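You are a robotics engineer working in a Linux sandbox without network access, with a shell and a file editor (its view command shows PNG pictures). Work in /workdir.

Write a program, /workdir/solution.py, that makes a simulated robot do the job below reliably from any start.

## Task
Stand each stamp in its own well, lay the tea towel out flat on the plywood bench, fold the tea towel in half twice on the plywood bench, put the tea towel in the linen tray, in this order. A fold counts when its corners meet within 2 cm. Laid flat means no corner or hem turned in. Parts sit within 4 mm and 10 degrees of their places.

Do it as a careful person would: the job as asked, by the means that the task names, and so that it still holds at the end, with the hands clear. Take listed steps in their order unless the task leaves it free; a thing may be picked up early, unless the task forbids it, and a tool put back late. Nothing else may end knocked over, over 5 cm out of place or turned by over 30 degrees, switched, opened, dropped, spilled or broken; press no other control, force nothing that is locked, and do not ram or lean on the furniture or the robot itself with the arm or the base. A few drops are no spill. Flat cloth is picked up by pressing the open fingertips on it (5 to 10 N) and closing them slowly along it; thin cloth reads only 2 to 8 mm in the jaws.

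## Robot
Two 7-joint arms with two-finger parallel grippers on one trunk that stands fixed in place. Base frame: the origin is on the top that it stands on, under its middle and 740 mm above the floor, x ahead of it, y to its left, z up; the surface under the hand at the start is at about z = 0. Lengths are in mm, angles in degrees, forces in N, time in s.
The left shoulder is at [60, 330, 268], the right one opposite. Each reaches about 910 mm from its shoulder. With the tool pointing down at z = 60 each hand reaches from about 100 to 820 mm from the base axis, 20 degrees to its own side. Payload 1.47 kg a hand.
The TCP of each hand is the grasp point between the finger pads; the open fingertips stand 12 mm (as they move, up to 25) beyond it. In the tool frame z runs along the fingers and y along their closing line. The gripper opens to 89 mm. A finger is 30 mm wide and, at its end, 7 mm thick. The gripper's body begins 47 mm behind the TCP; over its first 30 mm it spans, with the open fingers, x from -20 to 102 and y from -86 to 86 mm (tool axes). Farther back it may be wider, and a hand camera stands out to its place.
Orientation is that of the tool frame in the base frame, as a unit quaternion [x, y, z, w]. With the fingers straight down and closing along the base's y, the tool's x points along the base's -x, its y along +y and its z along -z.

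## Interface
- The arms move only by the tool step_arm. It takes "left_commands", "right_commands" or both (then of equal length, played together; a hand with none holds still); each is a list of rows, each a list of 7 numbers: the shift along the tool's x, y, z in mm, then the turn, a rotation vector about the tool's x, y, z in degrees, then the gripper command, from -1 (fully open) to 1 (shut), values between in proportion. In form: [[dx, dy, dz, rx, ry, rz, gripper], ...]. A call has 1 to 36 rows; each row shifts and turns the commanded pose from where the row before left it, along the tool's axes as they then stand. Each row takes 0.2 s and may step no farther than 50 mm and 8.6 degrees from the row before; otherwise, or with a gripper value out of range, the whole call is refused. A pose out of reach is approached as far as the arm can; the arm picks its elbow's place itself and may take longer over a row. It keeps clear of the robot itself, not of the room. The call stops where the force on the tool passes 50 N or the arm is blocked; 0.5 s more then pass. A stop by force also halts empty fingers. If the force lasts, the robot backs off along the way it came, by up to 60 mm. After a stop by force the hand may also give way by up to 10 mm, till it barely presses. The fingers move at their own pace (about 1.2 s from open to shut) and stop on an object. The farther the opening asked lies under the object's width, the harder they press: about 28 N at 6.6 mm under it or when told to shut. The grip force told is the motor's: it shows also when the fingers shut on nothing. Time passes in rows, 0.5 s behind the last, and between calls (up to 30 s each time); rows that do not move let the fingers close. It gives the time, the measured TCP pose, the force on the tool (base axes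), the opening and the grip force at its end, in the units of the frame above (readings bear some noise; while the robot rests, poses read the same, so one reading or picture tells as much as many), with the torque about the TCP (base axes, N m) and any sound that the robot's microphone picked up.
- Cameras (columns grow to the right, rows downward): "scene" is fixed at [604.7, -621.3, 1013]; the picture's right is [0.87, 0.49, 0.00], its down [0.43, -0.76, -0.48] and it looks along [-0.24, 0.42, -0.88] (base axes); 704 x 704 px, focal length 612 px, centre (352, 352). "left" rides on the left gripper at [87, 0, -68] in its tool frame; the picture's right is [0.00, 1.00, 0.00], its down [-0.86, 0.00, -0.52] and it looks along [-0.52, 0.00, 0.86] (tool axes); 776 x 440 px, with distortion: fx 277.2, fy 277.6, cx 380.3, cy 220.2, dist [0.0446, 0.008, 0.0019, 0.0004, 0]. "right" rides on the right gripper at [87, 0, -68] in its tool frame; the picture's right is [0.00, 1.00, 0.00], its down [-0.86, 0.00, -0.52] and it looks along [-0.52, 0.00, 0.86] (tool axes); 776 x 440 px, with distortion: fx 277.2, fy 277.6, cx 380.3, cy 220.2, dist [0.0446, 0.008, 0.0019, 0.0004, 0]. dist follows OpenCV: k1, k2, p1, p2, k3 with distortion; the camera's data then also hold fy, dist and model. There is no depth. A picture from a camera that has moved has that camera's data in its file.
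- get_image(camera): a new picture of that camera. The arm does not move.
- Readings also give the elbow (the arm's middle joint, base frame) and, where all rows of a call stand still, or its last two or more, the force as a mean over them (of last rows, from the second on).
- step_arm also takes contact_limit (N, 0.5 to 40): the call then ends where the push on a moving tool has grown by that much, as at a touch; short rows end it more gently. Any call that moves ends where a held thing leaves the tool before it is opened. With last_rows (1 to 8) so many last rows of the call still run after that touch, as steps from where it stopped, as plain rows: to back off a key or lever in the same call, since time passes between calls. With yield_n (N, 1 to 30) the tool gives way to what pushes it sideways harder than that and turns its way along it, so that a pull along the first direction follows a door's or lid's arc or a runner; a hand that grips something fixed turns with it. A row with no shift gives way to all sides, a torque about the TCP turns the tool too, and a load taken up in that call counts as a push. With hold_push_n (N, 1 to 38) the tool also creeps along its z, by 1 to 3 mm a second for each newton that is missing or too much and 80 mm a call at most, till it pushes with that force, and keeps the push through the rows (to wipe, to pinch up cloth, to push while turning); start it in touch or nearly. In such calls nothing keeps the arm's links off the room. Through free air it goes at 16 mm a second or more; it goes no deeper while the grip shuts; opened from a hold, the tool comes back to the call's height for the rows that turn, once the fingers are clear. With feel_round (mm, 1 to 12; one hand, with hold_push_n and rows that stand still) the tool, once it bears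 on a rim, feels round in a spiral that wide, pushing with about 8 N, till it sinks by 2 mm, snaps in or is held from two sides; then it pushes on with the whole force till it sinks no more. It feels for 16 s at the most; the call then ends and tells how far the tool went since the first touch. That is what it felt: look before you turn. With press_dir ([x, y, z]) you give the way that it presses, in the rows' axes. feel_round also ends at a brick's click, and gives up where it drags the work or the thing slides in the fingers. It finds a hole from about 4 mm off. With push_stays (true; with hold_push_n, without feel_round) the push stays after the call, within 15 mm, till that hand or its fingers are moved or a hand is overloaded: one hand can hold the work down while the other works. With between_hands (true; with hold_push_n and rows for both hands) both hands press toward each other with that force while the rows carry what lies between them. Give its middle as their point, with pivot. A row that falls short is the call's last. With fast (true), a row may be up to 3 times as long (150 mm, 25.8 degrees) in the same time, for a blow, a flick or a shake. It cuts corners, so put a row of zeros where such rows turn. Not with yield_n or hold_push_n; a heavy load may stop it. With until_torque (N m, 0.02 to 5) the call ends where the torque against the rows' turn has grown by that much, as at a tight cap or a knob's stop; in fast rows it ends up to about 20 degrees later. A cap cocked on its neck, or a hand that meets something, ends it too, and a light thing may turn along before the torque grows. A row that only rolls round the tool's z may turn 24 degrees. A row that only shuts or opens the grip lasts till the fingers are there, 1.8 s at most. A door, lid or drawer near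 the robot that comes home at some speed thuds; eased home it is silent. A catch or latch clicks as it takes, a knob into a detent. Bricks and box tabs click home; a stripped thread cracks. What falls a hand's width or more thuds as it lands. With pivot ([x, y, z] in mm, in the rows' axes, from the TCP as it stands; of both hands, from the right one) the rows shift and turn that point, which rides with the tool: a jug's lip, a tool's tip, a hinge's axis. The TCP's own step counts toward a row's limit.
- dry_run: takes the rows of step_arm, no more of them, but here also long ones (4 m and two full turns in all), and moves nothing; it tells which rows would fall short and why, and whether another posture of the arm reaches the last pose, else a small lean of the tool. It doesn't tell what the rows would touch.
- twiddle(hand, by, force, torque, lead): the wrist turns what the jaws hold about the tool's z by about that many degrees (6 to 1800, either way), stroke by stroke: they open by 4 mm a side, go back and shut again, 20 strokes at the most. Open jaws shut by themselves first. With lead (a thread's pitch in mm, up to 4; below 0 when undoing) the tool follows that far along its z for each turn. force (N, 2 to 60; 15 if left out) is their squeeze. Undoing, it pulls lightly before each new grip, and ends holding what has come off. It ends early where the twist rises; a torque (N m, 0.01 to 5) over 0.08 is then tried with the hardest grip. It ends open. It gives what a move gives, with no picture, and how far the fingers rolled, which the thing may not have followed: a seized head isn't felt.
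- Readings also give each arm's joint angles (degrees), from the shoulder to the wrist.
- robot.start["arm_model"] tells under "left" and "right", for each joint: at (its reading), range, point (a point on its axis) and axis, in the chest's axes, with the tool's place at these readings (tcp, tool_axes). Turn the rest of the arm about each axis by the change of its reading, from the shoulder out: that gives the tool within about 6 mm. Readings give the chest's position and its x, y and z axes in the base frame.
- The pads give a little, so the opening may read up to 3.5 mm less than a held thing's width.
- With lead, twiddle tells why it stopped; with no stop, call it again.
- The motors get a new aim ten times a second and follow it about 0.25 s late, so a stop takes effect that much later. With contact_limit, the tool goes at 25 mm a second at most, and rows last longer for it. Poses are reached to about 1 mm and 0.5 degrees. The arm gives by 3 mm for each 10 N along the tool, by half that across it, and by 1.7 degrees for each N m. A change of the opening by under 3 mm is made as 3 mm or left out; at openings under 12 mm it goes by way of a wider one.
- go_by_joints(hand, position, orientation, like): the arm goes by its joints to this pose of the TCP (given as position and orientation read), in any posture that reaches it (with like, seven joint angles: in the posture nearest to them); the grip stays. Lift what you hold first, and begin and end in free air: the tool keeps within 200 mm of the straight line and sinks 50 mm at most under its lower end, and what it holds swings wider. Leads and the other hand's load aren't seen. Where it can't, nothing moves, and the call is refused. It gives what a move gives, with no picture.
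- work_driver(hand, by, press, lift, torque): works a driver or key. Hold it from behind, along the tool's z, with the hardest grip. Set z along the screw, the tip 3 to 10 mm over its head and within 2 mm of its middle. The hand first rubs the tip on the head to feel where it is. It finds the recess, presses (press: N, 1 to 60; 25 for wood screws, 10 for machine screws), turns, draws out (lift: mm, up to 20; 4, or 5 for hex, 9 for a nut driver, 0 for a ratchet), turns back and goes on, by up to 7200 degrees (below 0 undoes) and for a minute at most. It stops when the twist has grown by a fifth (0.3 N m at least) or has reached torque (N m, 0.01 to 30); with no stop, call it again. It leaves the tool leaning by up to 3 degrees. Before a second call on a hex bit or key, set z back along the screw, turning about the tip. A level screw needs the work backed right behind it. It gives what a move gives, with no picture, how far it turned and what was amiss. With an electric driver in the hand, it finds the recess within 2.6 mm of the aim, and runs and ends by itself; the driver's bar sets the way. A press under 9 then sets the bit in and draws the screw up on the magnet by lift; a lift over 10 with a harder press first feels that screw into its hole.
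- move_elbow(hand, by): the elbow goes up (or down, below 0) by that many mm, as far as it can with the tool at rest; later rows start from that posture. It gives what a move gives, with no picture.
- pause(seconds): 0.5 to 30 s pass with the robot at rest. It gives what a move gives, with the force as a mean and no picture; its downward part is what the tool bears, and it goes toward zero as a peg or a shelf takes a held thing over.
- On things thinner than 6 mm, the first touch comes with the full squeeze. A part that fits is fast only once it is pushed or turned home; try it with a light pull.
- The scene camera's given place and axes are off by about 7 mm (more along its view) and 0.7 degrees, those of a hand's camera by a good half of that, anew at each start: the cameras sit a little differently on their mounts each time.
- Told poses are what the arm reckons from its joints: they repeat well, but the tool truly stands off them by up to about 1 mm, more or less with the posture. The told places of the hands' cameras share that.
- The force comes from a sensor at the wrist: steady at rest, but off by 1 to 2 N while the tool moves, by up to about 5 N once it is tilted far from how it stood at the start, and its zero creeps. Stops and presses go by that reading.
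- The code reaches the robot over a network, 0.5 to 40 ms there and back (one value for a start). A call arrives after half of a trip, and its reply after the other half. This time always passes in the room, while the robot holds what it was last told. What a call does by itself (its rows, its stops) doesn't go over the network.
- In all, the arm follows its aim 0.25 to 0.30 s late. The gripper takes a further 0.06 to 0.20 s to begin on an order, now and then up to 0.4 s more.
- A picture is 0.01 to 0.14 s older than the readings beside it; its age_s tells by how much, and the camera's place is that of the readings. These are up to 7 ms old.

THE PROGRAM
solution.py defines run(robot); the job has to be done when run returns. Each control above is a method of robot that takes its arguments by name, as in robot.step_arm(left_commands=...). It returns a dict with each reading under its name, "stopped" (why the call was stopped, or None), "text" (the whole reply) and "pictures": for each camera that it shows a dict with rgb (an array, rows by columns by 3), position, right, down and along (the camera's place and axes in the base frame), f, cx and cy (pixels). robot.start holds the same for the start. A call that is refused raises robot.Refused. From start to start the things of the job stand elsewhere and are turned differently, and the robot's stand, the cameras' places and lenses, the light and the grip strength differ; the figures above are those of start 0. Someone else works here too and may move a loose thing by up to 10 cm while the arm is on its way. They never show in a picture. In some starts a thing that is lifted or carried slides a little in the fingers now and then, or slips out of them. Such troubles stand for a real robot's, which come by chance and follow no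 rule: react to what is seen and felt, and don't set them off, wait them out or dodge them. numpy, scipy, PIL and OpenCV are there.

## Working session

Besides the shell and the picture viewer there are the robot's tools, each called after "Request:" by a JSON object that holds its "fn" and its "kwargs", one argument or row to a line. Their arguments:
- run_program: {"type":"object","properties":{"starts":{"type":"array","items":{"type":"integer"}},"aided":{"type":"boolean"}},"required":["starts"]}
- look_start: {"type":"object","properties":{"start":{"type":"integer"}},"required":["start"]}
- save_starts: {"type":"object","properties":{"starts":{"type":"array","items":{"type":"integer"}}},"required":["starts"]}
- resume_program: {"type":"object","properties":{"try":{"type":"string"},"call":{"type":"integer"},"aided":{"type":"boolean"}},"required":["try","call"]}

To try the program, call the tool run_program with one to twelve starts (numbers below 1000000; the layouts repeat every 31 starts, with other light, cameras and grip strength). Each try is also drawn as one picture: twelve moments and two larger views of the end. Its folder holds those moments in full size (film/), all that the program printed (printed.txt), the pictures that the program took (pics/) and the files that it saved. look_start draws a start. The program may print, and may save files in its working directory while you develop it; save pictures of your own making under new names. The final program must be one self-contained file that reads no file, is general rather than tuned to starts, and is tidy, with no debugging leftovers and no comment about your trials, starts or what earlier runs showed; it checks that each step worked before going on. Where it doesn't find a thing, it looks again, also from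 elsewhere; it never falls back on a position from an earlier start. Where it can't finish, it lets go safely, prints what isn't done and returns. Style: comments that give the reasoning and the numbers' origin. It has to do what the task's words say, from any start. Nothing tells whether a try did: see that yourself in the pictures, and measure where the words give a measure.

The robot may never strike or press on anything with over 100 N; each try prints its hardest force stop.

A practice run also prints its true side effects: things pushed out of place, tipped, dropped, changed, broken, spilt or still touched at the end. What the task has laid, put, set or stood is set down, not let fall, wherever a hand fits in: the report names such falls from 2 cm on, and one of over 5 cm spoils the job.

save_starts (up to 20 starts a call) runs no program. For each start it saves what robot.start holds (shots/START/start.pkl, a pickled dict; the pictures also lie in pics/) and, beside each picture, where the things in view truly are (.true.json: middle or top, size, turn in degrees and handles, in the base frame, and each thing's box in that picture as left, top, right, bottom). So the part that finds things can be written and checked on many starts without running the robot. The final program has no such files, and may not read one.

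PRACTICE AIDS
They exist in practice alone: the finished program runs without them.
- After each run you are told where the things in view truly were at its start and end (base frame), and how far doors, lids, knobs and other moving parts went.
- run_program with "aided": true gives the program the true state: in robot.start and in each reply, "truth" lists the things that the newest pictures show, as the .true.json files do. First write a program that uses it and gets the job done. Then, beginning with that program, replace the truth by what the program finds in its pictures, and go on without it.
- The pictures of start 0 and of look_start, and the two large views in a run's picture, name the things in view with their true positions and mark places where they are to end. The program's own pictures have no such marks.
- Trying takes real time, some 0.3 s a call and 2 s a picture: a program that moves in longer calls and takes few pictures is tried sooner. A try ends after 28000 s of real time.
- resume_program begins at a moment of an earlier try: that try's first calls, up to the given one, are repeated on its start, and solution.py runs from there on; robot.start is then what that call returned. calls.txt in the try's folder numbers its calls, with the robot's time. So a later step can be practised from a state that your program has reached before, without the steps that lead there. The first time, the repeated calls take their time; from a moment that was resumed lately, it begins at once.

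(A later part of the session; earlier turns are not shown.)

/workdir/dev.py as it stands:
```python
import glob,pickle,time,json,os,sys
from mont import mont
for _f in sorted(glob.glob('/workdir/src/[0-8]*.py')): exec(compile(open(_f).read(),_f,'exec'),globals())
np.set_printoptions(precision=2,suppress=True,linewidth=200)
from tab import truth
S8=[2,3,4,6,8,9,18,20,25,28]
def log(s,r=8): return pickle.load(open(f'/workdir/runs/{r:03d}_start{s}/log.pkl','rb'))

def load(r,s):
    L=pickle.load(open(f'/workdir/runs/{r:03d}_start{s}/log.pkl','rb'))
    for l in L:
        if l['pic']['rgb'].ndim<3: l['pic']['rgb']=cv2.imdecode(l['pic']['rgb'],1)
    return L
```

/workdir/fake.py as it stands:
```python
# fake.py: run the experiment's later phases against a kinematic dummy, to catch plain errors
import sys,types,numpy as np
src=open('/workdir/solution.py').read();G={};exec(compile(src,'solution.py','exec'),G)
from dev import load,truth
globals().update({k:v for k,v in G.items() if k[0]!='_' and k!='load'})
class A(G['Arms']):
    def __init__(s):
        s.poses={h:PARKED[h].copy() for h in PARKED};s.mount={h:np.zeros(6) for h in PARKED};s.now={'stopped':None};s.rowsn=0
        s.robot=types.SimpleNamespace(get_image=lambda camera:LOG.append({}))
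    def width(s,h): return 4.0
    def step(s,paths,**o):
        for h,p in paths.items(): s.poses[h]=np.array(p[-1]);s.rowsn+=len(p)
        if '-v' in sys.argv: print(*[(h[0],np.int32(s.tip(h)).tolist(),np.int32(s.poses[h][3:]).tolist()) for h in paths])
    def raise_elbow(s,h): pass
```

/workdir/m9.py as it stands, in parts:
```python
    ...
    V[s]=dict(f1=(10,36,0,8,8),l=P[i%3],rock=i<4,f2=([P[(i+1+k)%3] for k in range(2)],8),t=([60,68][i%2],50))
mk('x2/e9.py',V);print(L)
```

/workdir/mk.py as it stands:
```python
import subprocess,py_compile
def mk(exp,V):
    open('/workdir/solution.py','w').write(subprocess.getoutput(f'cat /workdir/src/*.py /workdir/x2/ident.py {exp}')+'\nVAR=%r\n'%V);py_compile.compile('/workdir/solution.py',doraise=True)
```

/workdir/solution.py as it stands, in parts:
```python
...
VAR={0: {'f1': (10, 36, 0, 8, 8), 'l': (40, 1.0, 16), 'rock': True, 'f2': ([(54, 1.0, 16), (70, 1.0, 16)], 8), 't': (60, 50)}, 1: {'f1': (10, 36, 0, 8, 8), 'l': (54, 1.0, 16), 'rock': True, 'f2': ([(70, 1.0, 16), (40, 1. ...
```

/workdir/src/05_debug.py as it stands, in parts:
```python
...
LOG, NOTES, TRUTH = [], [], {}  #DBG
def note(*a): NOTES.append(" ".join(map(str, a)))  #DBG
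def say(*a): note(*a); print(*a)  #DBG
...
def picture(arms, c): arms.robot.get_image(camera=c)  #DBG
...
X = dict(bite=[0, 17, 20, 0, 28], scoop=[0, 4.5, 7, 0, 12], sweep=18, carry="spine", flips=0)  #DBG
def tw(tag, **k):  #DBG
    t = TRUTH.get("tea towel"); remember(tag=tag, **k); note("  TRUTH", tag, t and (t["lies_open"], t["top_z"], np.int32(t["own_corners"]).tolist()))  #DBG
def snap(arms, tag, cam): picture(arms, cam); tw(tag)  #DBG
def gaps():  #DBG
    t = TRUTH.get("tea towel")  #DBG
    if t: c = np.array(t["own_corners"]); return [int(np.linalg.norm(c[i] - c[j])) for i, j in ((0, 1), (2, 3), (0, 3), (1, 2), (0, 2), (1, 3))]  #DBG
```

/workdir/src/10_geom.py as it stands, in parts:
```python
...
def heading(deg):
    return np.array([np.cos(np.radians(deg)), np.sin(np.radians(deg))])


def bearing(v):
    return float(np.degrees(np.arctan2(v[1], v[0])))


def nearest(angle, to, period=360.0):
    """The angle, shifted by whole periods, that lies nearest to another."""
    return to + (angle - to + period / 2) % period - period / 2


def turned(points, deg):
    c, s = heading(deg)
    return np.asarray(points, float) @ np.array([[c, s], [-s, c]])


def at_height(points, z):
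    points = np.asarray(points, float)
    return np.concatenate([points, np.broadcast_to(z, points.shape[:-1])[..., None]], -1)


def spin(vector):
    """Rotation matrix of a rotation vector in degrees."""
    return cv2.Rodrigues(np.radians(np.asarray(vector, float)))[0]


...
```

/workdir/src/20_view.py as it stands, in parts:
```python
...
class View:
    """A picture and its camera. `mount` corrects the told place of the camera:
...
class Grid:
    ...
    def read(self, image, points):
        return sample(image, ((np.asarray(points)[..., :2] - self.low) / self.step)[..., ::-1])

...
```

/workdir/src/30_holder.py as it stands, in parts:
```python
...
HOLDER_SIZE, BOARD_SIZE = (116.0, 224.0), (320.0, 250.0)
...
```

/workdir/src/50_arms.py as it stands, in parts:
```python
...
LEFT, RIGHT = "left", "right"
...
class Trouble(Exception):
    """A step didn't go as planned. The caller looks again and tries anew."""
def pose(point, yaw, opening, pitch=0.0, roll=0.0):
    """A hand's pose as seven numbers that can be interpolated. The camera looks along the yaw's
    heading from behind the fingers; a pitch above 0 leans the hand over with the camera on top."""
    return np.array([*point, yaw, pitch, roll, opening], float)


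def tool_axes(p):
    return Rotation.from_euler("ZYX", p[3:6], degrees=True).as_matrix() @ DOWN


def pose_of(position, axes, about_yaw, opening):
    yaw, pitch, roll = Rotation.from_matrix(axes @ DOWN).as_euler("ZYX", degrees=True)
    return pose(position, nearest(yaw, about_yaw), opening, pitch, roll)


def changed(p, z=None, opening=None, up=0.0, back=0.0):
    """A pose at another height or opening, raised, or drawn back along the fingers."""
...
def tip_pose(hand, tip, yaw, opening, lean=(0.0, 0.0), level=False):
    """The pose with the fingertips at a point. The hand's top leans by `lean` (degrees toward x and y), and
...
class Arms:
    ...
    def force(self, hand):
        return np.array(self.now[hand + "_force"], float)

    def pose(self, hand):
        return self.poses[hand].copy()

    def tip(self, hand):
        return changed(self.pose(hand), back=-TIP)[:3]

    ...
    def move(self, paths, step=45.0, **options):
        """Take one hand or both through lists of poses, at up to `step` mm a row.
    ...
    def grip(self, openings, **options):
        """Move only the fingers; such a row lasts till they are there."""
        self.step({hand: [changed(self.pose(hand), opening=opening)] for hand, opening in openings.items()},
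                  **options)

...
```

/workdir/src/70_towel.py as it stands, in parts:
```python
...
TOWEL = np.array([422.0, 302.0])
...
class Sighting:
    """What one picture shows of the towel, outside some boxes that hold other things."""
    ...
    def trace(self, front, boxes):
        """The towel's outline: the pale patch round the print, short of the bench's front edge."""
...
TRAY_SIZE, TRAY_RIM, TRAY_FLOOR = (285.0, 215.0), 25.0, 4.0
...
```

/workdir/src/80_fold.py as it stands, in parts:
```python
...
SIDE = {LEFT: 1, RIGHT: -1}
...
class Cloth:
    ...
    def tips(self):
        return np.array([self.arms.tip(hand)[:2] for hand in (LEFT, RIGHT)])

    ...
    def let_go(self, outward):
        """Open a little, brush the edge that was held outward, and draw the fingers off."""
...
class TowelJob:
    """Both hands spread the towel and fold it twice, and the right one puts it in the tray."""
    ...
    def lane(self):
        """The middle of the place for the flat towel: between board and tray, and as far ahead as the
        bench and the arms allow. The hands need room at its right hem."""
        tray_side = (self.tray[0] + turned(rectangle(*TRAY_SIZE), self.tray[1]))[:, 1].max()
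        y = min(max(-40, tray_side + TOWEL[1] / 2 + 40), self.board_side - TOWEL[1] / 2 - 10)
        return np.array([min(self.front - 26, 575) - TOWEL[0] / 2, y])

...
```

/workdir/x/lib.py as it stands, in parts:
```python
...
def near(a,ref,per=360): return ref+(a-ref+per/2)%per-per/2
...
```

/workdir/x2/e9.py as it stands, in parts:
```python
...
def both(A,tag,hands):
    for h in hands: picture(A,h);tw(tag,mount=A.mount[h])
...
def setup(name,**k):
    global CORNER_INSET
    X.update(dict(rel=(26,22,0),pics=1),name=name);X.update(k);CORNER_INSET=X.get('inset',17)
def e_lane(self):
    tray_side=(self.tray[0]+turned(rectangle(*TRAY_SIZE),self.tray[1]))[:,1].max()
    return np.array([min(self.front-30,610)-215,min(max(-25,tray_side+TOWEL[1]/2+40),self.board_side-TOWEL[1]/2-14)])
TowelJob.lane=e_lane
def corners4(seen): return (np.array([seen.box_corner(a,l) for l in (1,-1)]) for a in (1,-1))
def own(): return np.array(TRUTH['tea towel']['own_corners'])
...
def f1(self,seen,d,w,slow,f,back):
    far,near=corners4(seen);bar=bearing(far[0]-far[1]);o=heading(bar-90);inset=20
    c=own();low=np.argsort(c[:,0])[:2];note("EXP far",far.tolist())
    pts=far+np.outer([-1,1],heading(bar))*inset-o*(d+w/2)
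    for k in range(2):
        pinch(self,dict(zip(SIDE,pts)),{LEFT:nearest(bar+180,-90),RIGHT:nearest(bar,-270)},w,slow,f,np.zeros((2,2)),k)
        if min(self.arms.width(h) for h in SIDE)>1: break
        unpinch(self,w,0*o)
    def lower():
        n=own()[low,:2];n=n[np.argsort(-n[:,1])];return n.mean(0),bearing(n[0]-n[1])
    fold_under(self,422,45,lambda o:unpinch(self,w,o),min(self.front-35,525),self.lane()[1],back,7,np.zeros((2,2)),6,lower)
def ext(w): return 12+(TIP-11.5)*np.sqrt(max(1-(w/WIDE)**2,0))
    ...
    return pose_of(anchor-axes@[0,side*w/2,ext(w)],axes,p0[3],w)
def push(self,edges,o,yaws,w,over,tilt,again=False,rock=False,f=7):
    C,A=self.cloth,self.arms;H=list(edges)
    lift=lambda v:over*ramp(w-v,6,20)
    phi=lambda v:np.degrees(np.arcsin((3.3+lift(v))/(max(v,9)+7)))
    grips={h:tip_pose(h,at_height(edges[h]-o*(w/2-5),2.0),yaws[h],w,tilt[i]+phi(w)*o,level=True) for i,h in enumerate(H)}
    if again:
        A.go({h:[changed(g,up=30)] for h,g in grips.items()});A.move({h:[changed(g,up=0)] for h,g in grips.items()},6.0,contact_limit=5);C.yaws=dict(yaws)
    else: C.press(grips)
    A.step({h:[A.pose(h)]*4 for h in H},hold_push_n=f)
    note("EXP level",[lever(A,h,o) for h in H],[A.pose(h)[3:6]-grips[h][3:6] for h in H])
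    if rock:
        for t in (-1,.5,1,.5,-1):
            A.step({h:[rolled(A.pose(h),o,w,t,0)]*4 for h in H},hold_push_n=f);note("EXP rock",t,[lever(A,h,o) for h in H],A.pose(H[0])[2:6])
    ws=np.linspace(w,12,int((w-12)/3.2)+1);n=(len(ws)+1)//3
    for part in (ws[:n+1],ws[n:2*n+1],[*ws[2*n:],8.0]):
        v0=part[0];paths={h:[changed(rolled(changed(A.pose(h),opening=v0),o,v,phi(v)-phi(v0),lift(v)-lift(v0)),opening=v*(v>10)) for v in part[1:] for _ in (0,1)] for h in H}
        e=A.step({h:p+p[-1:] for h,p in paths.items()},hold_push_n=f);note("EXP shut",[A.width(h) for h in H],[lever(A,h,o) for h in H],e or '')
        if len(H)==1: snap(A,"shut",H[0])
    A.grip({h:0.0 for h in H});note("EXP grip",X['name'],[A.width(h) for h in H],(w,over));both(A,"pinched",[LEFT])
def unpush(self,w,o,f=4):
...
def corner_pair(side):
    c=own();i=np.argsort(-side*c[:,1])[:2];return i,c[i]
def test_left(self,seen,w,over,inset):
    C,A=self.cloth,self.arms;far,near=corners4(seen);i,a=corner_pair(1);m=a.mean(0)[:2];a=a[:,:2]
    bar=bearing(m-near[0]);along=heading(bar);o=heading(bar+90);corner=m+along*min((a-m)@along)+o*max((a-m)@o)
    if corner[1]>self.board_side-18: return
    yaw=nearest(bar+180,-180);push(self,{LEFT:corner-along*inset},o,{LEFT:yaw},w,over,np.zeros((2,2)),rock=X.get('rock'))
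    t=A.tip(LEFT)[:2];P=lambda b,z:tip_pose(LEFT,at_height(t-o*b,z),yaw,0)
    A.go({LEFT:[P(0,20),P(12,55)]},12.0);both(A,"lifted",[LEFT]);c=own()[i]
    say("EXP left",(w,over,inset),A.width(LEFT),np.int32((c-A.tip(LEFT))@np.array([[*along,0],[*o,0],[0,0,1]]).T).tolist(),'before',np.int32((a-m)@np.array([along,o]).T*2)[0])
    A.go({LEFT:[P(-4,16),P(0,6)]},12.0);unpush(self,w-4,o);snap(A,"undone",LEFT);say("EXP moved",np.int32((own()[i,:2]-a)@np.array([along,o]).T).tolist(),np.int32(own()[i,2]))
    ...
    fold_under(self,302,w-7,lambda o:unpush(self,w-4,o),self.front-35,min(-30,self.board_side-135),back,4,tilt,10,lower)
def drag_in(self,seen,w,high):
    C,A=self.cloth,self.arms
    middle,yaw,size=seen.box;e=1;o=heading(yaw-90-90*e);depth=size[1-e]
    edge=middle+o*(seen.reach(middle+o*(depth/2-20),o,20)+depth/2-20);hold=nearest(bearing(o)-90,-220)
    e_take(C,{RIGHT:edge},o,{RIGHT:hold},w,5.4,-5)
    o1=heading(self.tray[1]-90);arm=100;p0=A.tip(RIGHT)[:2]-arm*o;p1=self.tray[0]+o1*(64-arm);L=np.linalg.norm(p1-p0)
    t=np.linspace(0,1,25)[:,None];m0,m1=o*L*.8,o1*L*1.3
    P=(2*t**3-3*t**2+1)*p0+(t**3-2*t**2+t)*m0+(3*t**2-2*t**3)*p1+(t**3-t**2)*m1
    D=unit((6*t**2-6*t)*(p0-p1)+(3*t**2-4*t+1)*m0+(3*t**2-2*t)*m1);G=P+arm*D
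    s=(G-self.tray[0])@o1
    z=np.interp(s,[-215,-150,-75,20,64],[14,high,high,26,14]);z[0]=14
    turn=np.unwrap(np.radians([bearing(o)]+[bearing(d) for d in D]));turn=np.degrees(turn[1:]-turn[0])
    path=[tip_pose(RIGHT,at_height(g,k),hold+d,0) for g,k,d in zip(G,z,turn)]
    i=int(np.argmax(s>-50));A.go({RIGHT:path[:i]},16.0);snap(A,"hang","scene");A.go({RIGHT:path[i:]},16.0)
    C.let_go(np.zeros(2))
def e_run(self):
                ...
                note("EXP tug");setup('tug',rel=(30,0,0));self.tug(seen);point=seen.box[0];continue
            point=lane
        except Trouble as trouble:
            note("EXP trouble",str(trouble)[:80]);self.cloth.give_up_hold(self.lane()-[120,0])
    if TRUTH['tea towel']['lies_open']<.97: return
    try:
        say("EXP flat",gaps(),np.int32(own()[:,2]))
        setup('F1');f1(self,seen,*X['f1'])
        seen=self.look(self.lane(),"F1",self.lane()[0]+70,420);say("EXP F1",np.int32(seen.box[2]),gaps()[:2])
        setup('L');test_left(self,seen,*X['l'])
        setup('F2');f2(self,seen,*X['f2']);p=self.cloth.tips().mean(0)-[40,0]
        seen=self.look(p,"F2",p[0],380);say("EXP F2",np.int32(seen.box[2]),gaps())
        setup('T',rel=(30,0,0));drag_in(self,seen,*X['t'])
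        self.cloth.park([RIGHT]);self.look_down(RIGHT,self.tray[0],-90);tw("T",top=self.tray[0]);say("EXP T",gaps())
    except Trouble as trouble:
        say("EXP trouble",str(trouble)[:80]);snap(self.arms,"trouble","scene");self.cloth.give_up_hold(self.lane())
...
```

View /workdir/v/a.jpg

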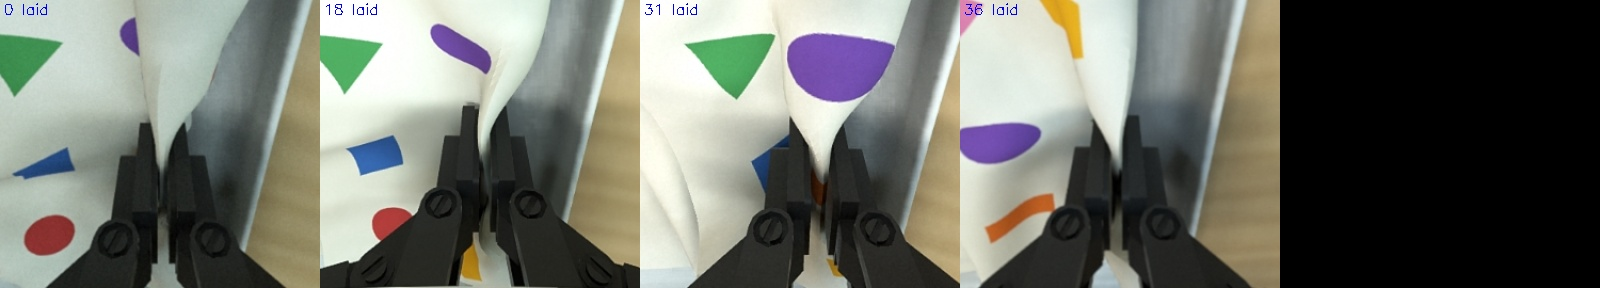

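```bash
cd /workdir && grep -n "HOLDER_SIZE\b.*=\|BOARD_SIZE.*=" src/*.py | head -3; for s in 0 1 5 18 22 26 30; do grep -h "EXP seen" runs/024_start$s/notes.txt | tail -1 | awk '{print $(NF-3),$(NF-2),$(NF-1),$NF}'; done; python - <<'E'
s=open('x2/e9.py').read()
a=s.index('def test_left');b=s.index('def drag_in')
new='''def lower_finger(anchor,o,lean,w,yaw):
    axes=spin(np.cross([0,0,1],[*o,0])*lean)@tool_axes(pose([0,0,0],yaw,0));side=np.sign(axes[:2,1]@o)
    return pose_of(anchor-axes@[0,side*w/2,ext(w)],axes,yaw,w)
def f2(self,seen,lean,bite,over,low,leanL,rel):
    C,A=self.cloth,self.arms;far,near=corners4(seen);held,a=corner_pair(-1);lowi,_=corner_pair(1);m=a.mean(0)[:2]
    bar=bearing(m-near[1]);along=heading(bar);o=heading(bar-90)
    push(self,{LEFT:near[1]+along*16},o,{LEFT:nearest(bar,-360)},44,0.5,np.zeros((2,2)),h=3.0)
    if A.width(LEFT)<1: raise Trouble("spine not held")
    t=A.tip(LEFT)[:2];centre=(far.mean(0)+near.mean(0))/2-o*80;th=np.degrees((self.front+over-m[0])/231);yl=C.yaws[LEFT]
    A.go({LEFT:[tip_pose(LEFT,at_height(centre+turned(t-centre,th*k),8),yl+th*k,0) for k in (0,.5,1)]},5.0);yl+=th
    A.go({RIGHT:[pose([self.front-60,m[1]-170,230],-180,56,0,-25)]});picture(A,RIGHT);tw("pushed",mount=A.mount[RIGHT]);picture(A,"scene");tw("pushed")
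    a=own()[held,:2];n=own()[lowi,:2].mean(0);m=a.mean(0);d=bearing(n-m);o=heading(d-180);along=heading(d-90);yaw=nearest(d+90,-180)
    say("EXP pushed",round(th,1),np.int32(a-[self.front,m[1]]).tolist(),np.int32(own()[held,2]),round(d,1),gaps()[:2])
    P=lambda x,y,z,w:lower_finger(np.array([x,y,z]),o,lean,w,yaw);x=self.front+27
    A.go({RIGHT:[P(x,m[1]-16,60,56),P(x,m[1]-16,-26,56)]},25.0)
    e=A.move({RIGHT:[P(x-22,m[1]-16,-26,56)]},3.0,contact_limit=4);x+=A.pose(RIGHT)[0]-P(x,m[1]-16,-26,56)[0];note("EXP touch",x-self.front,e,A.force(RIGHT));x+=3
    y=m[1]+bite;A.go({RIGHT:[P(x,m[1]-16,-26,56),P(x,y,-26,56)]},8.0);snap(A,"under",RIGHT)
    A.move({RIGHT:[P(x,y,-1,30),P(x,y,0,12),changed(P(x,y,0,4),opening=0)]},4.0);A.grip({RIGHT:0.0});snap(A,"held",RIGHT);picture(A,"scene");tw("held")
    ax=tool_axes(A.pose(RIGHT));inj=(own()[held]-A.tip(RIGHT))@ax;say("EXP face",(lean,bite,over),A.width(RIGHT),A.width(LEFT),np.int32(inj).tolist(),round(x-self.front,1))
    if A.width(RIGHT)<1: C.yaws[RIGHT]=yaw;raise Trouble("corner not held")
    S=C.tips();b=-inj[:,2].mean();side=inj[:,0].mean()
    def aim():
        n=own()[lowi,:2].mean(0);r=n+o*(b+low-12)-along*side
        q=(S[0]-S[1])@along;return np.array([r+along*q+o*(30-b),r])
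    T=aim();top=np.linalg.norm(T-S,axis=1).mean()/2;C.yaws={LEFT:yl,RIGHT:yaw}
    def go(T,way):
        A.go({h:[tip_pose(h,at_height(S[i]+(T[i]-S[i])*s,z0+top*z),C.yaws[h],0,o*l[i]) for s,z,z0,*l in way] for i,h in enumerate(SIDE)},14.0)
    go(T,((.01,.08,6,0,lean-3),(.08,.25,6,-5,45),(.22,.52,6,-12,38),(.4,.83,6,-20,30),(.5,.9,8,-22,25)));both(A,"apex",[LEFT,RIGHT]);picture(A,"scene");tw("apex")
    say("EXP apex",A.width(RIGHT),np.int32((own()[held]-A.tip(RIGHT))@tool_axes(A.pose(RIGHT))).tolist())
    T=aim();go(T,((.6,.85,10,-25,15),(.8,.5,10,-25,0),(.95,.15,low,-leanL,-15),(1,0,low,-leanL,-20)))
    note("EXP lean",[A.pose(h)[3:6] for h in SIDE]);setup('F2',rel=rel,pics=2);C.let_go(-o)
'''
s=s[:a]+new+s[b:]
s=s.replace("again=False,rock=False,f=7):","again=False,rock=False,f=7,h=3.3):").replace("np.arcsin((3.3+lift(v))","np.arcsin((hh+lift(v))").replace("    lift=lambda v","    hh=h;lift=lambda v").replace('        if len(H)==1: snap(A,"shut",H[0])\n','')
s=s.replace("min(self.front-35,525),self.lane()[1]","self.front-14,self.lane()[1]")
s=s.replace("        setup('L');test_left(self,seen,*X['l'])\n","").replace("p=self.cloth.tips().mean(0)-[40,0]","p=self.cloth.tips().mean(0)-[0,70]").replace('"F1",self.lane()[0]+70,420','"F1",self.front-130,420')
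s=s.replace("seen.box;e=1;","seen.box;e=0;")
s=s.replace("min(max(-25,tray_side+TOWEL[1]/2+40),self.board_side-TOWEL[1]/2-14)","min(max(-50,tray_side+TOWEL[1]/2+45),self.board_side-TOWEL[1]/2-25)")
open('x2/e10.py','w').write(s)
E
cat > m10.py <<'E'
from mk import mk
L=[0,1,5,18,22,26,30,31,32,36,49,57];V={}
for i,s in enumerate(L):
    V[s]=dict(f1=(10,36,0,8,8),f2=([50,60][i%2],[17,22][i//2%2],[30,36,30][i%3],[12,20][i//6],20,(30,24,0)),t=([60,68][i%2],50))
mk('x2/e10.py',V);print(L)
E
python m10.py
cat > f2.py <<'E'
from fake import *
a=A();T=TowelJob(a,[(np.array([406,305.]),0.0,BOARD_SIZE),(np.array([336,305.]),0.0,HOLDER_SIZE)]);T.tray=(np.array([386,-426.]),21,TRAY_SIZE);T.front=655
A.force=lambda s,h:np.array([0,0,7.]);a.now.update(left_torque=[0,0,0],right_torque=[0,0,0])
L=load(23,1);X.update(VAR[1]);LOG.append({})
def seen(tag):
    l=[l for l in L if l.get('tag')==tag][-1];TRUTH.update(l['truth']);return Sighting(View(l['pic'],l['mount']),T.boxes).trace(655,T.boxes+[T.tray])
G['setup']('F2');s=seen('F1');T.front=590
G['f2'](T,s,*X['f2']);print()
E
python f2.py -v | tail -48
```

```text
src/30_holder.py:15:HOLDER_SIZE, BOARD_SIZE = (116.0, 224.0), (320.0, 250.0)
[359.5 -49. ] 604.5
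-180) [395. -14.8] 657.0
[362.5 -25. ] 607.5
178) [310. -25.] 555.0
-179) [395 -25] 657.0
-180) [358. -59.] 603.0
-177) [395. -95.] 654.0
[0, 1, 5, 18, 22, 26, 30, 31, 32, 36, 49, 57]
('l', [383, -185, 32], [-355, 0, 3, 44])
('l', [383, -185, 3], [-355, 0, 3, 44])
('l', [383, -185, 3], [-355, 0, 3, 44])
('l', [383, -185, 3], [-355, 0, 3, 44])
('l', [383, -178, 5], [-355, 0, 4, 31])
('l', [382, -172, 5], [-355, 0, 7, 18])
('l', [382, -167, 6], [-355, 0, 12, 0])
('l', [382, -167, 6], [-355, 0, 12, 0])
('l', [423, -180, 8], [-344, 0, 0, 0])
('r', [530, -346, 207], [-180, 0, -25, 56])
EXP pushed 10.9 [[-3, -3], [-13, 3]] [1 4] 91.2 [9, 12]
('r', [616, -186, -2], [-178, 0, -59, 56])
('r', [594, -186, -2], [-178, 0, -59, 56])
('r', [597, -153, -2], [-178, 0, -59, 56])
('r', [597, -169, 1], [-178, 0, -59, 0])
('r', [597, -169, 1], [-178, 0, -59, 0])
EXP face (60, 17, 36) 4.0 4.0 [[-11, 11, -17], [-21, 5, -13]] 8.0
('l', [421, -46, 131], [-345, 5, -21, 0]) ('r', [595, -31, 130], [-178, 0, -25, 0])
EXP apex 4.0 [[-11, 197, 50], [-21, 190, 50]]
('l', [418, 87, 13], [-345, 4, -19, 0]) ('r', [592, 105, 13], [-177, 7, 14, 0])
('l', [418, 87, 13], [-345, 4, -19, 30]) ('r', [592, 105, 13], [-177, 7, 14, 30])
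('l', [417, 111, 43], [-345, 4, -19, 30]) ('r', [591, 129, 43], [-177, 7, 14, 30])
```

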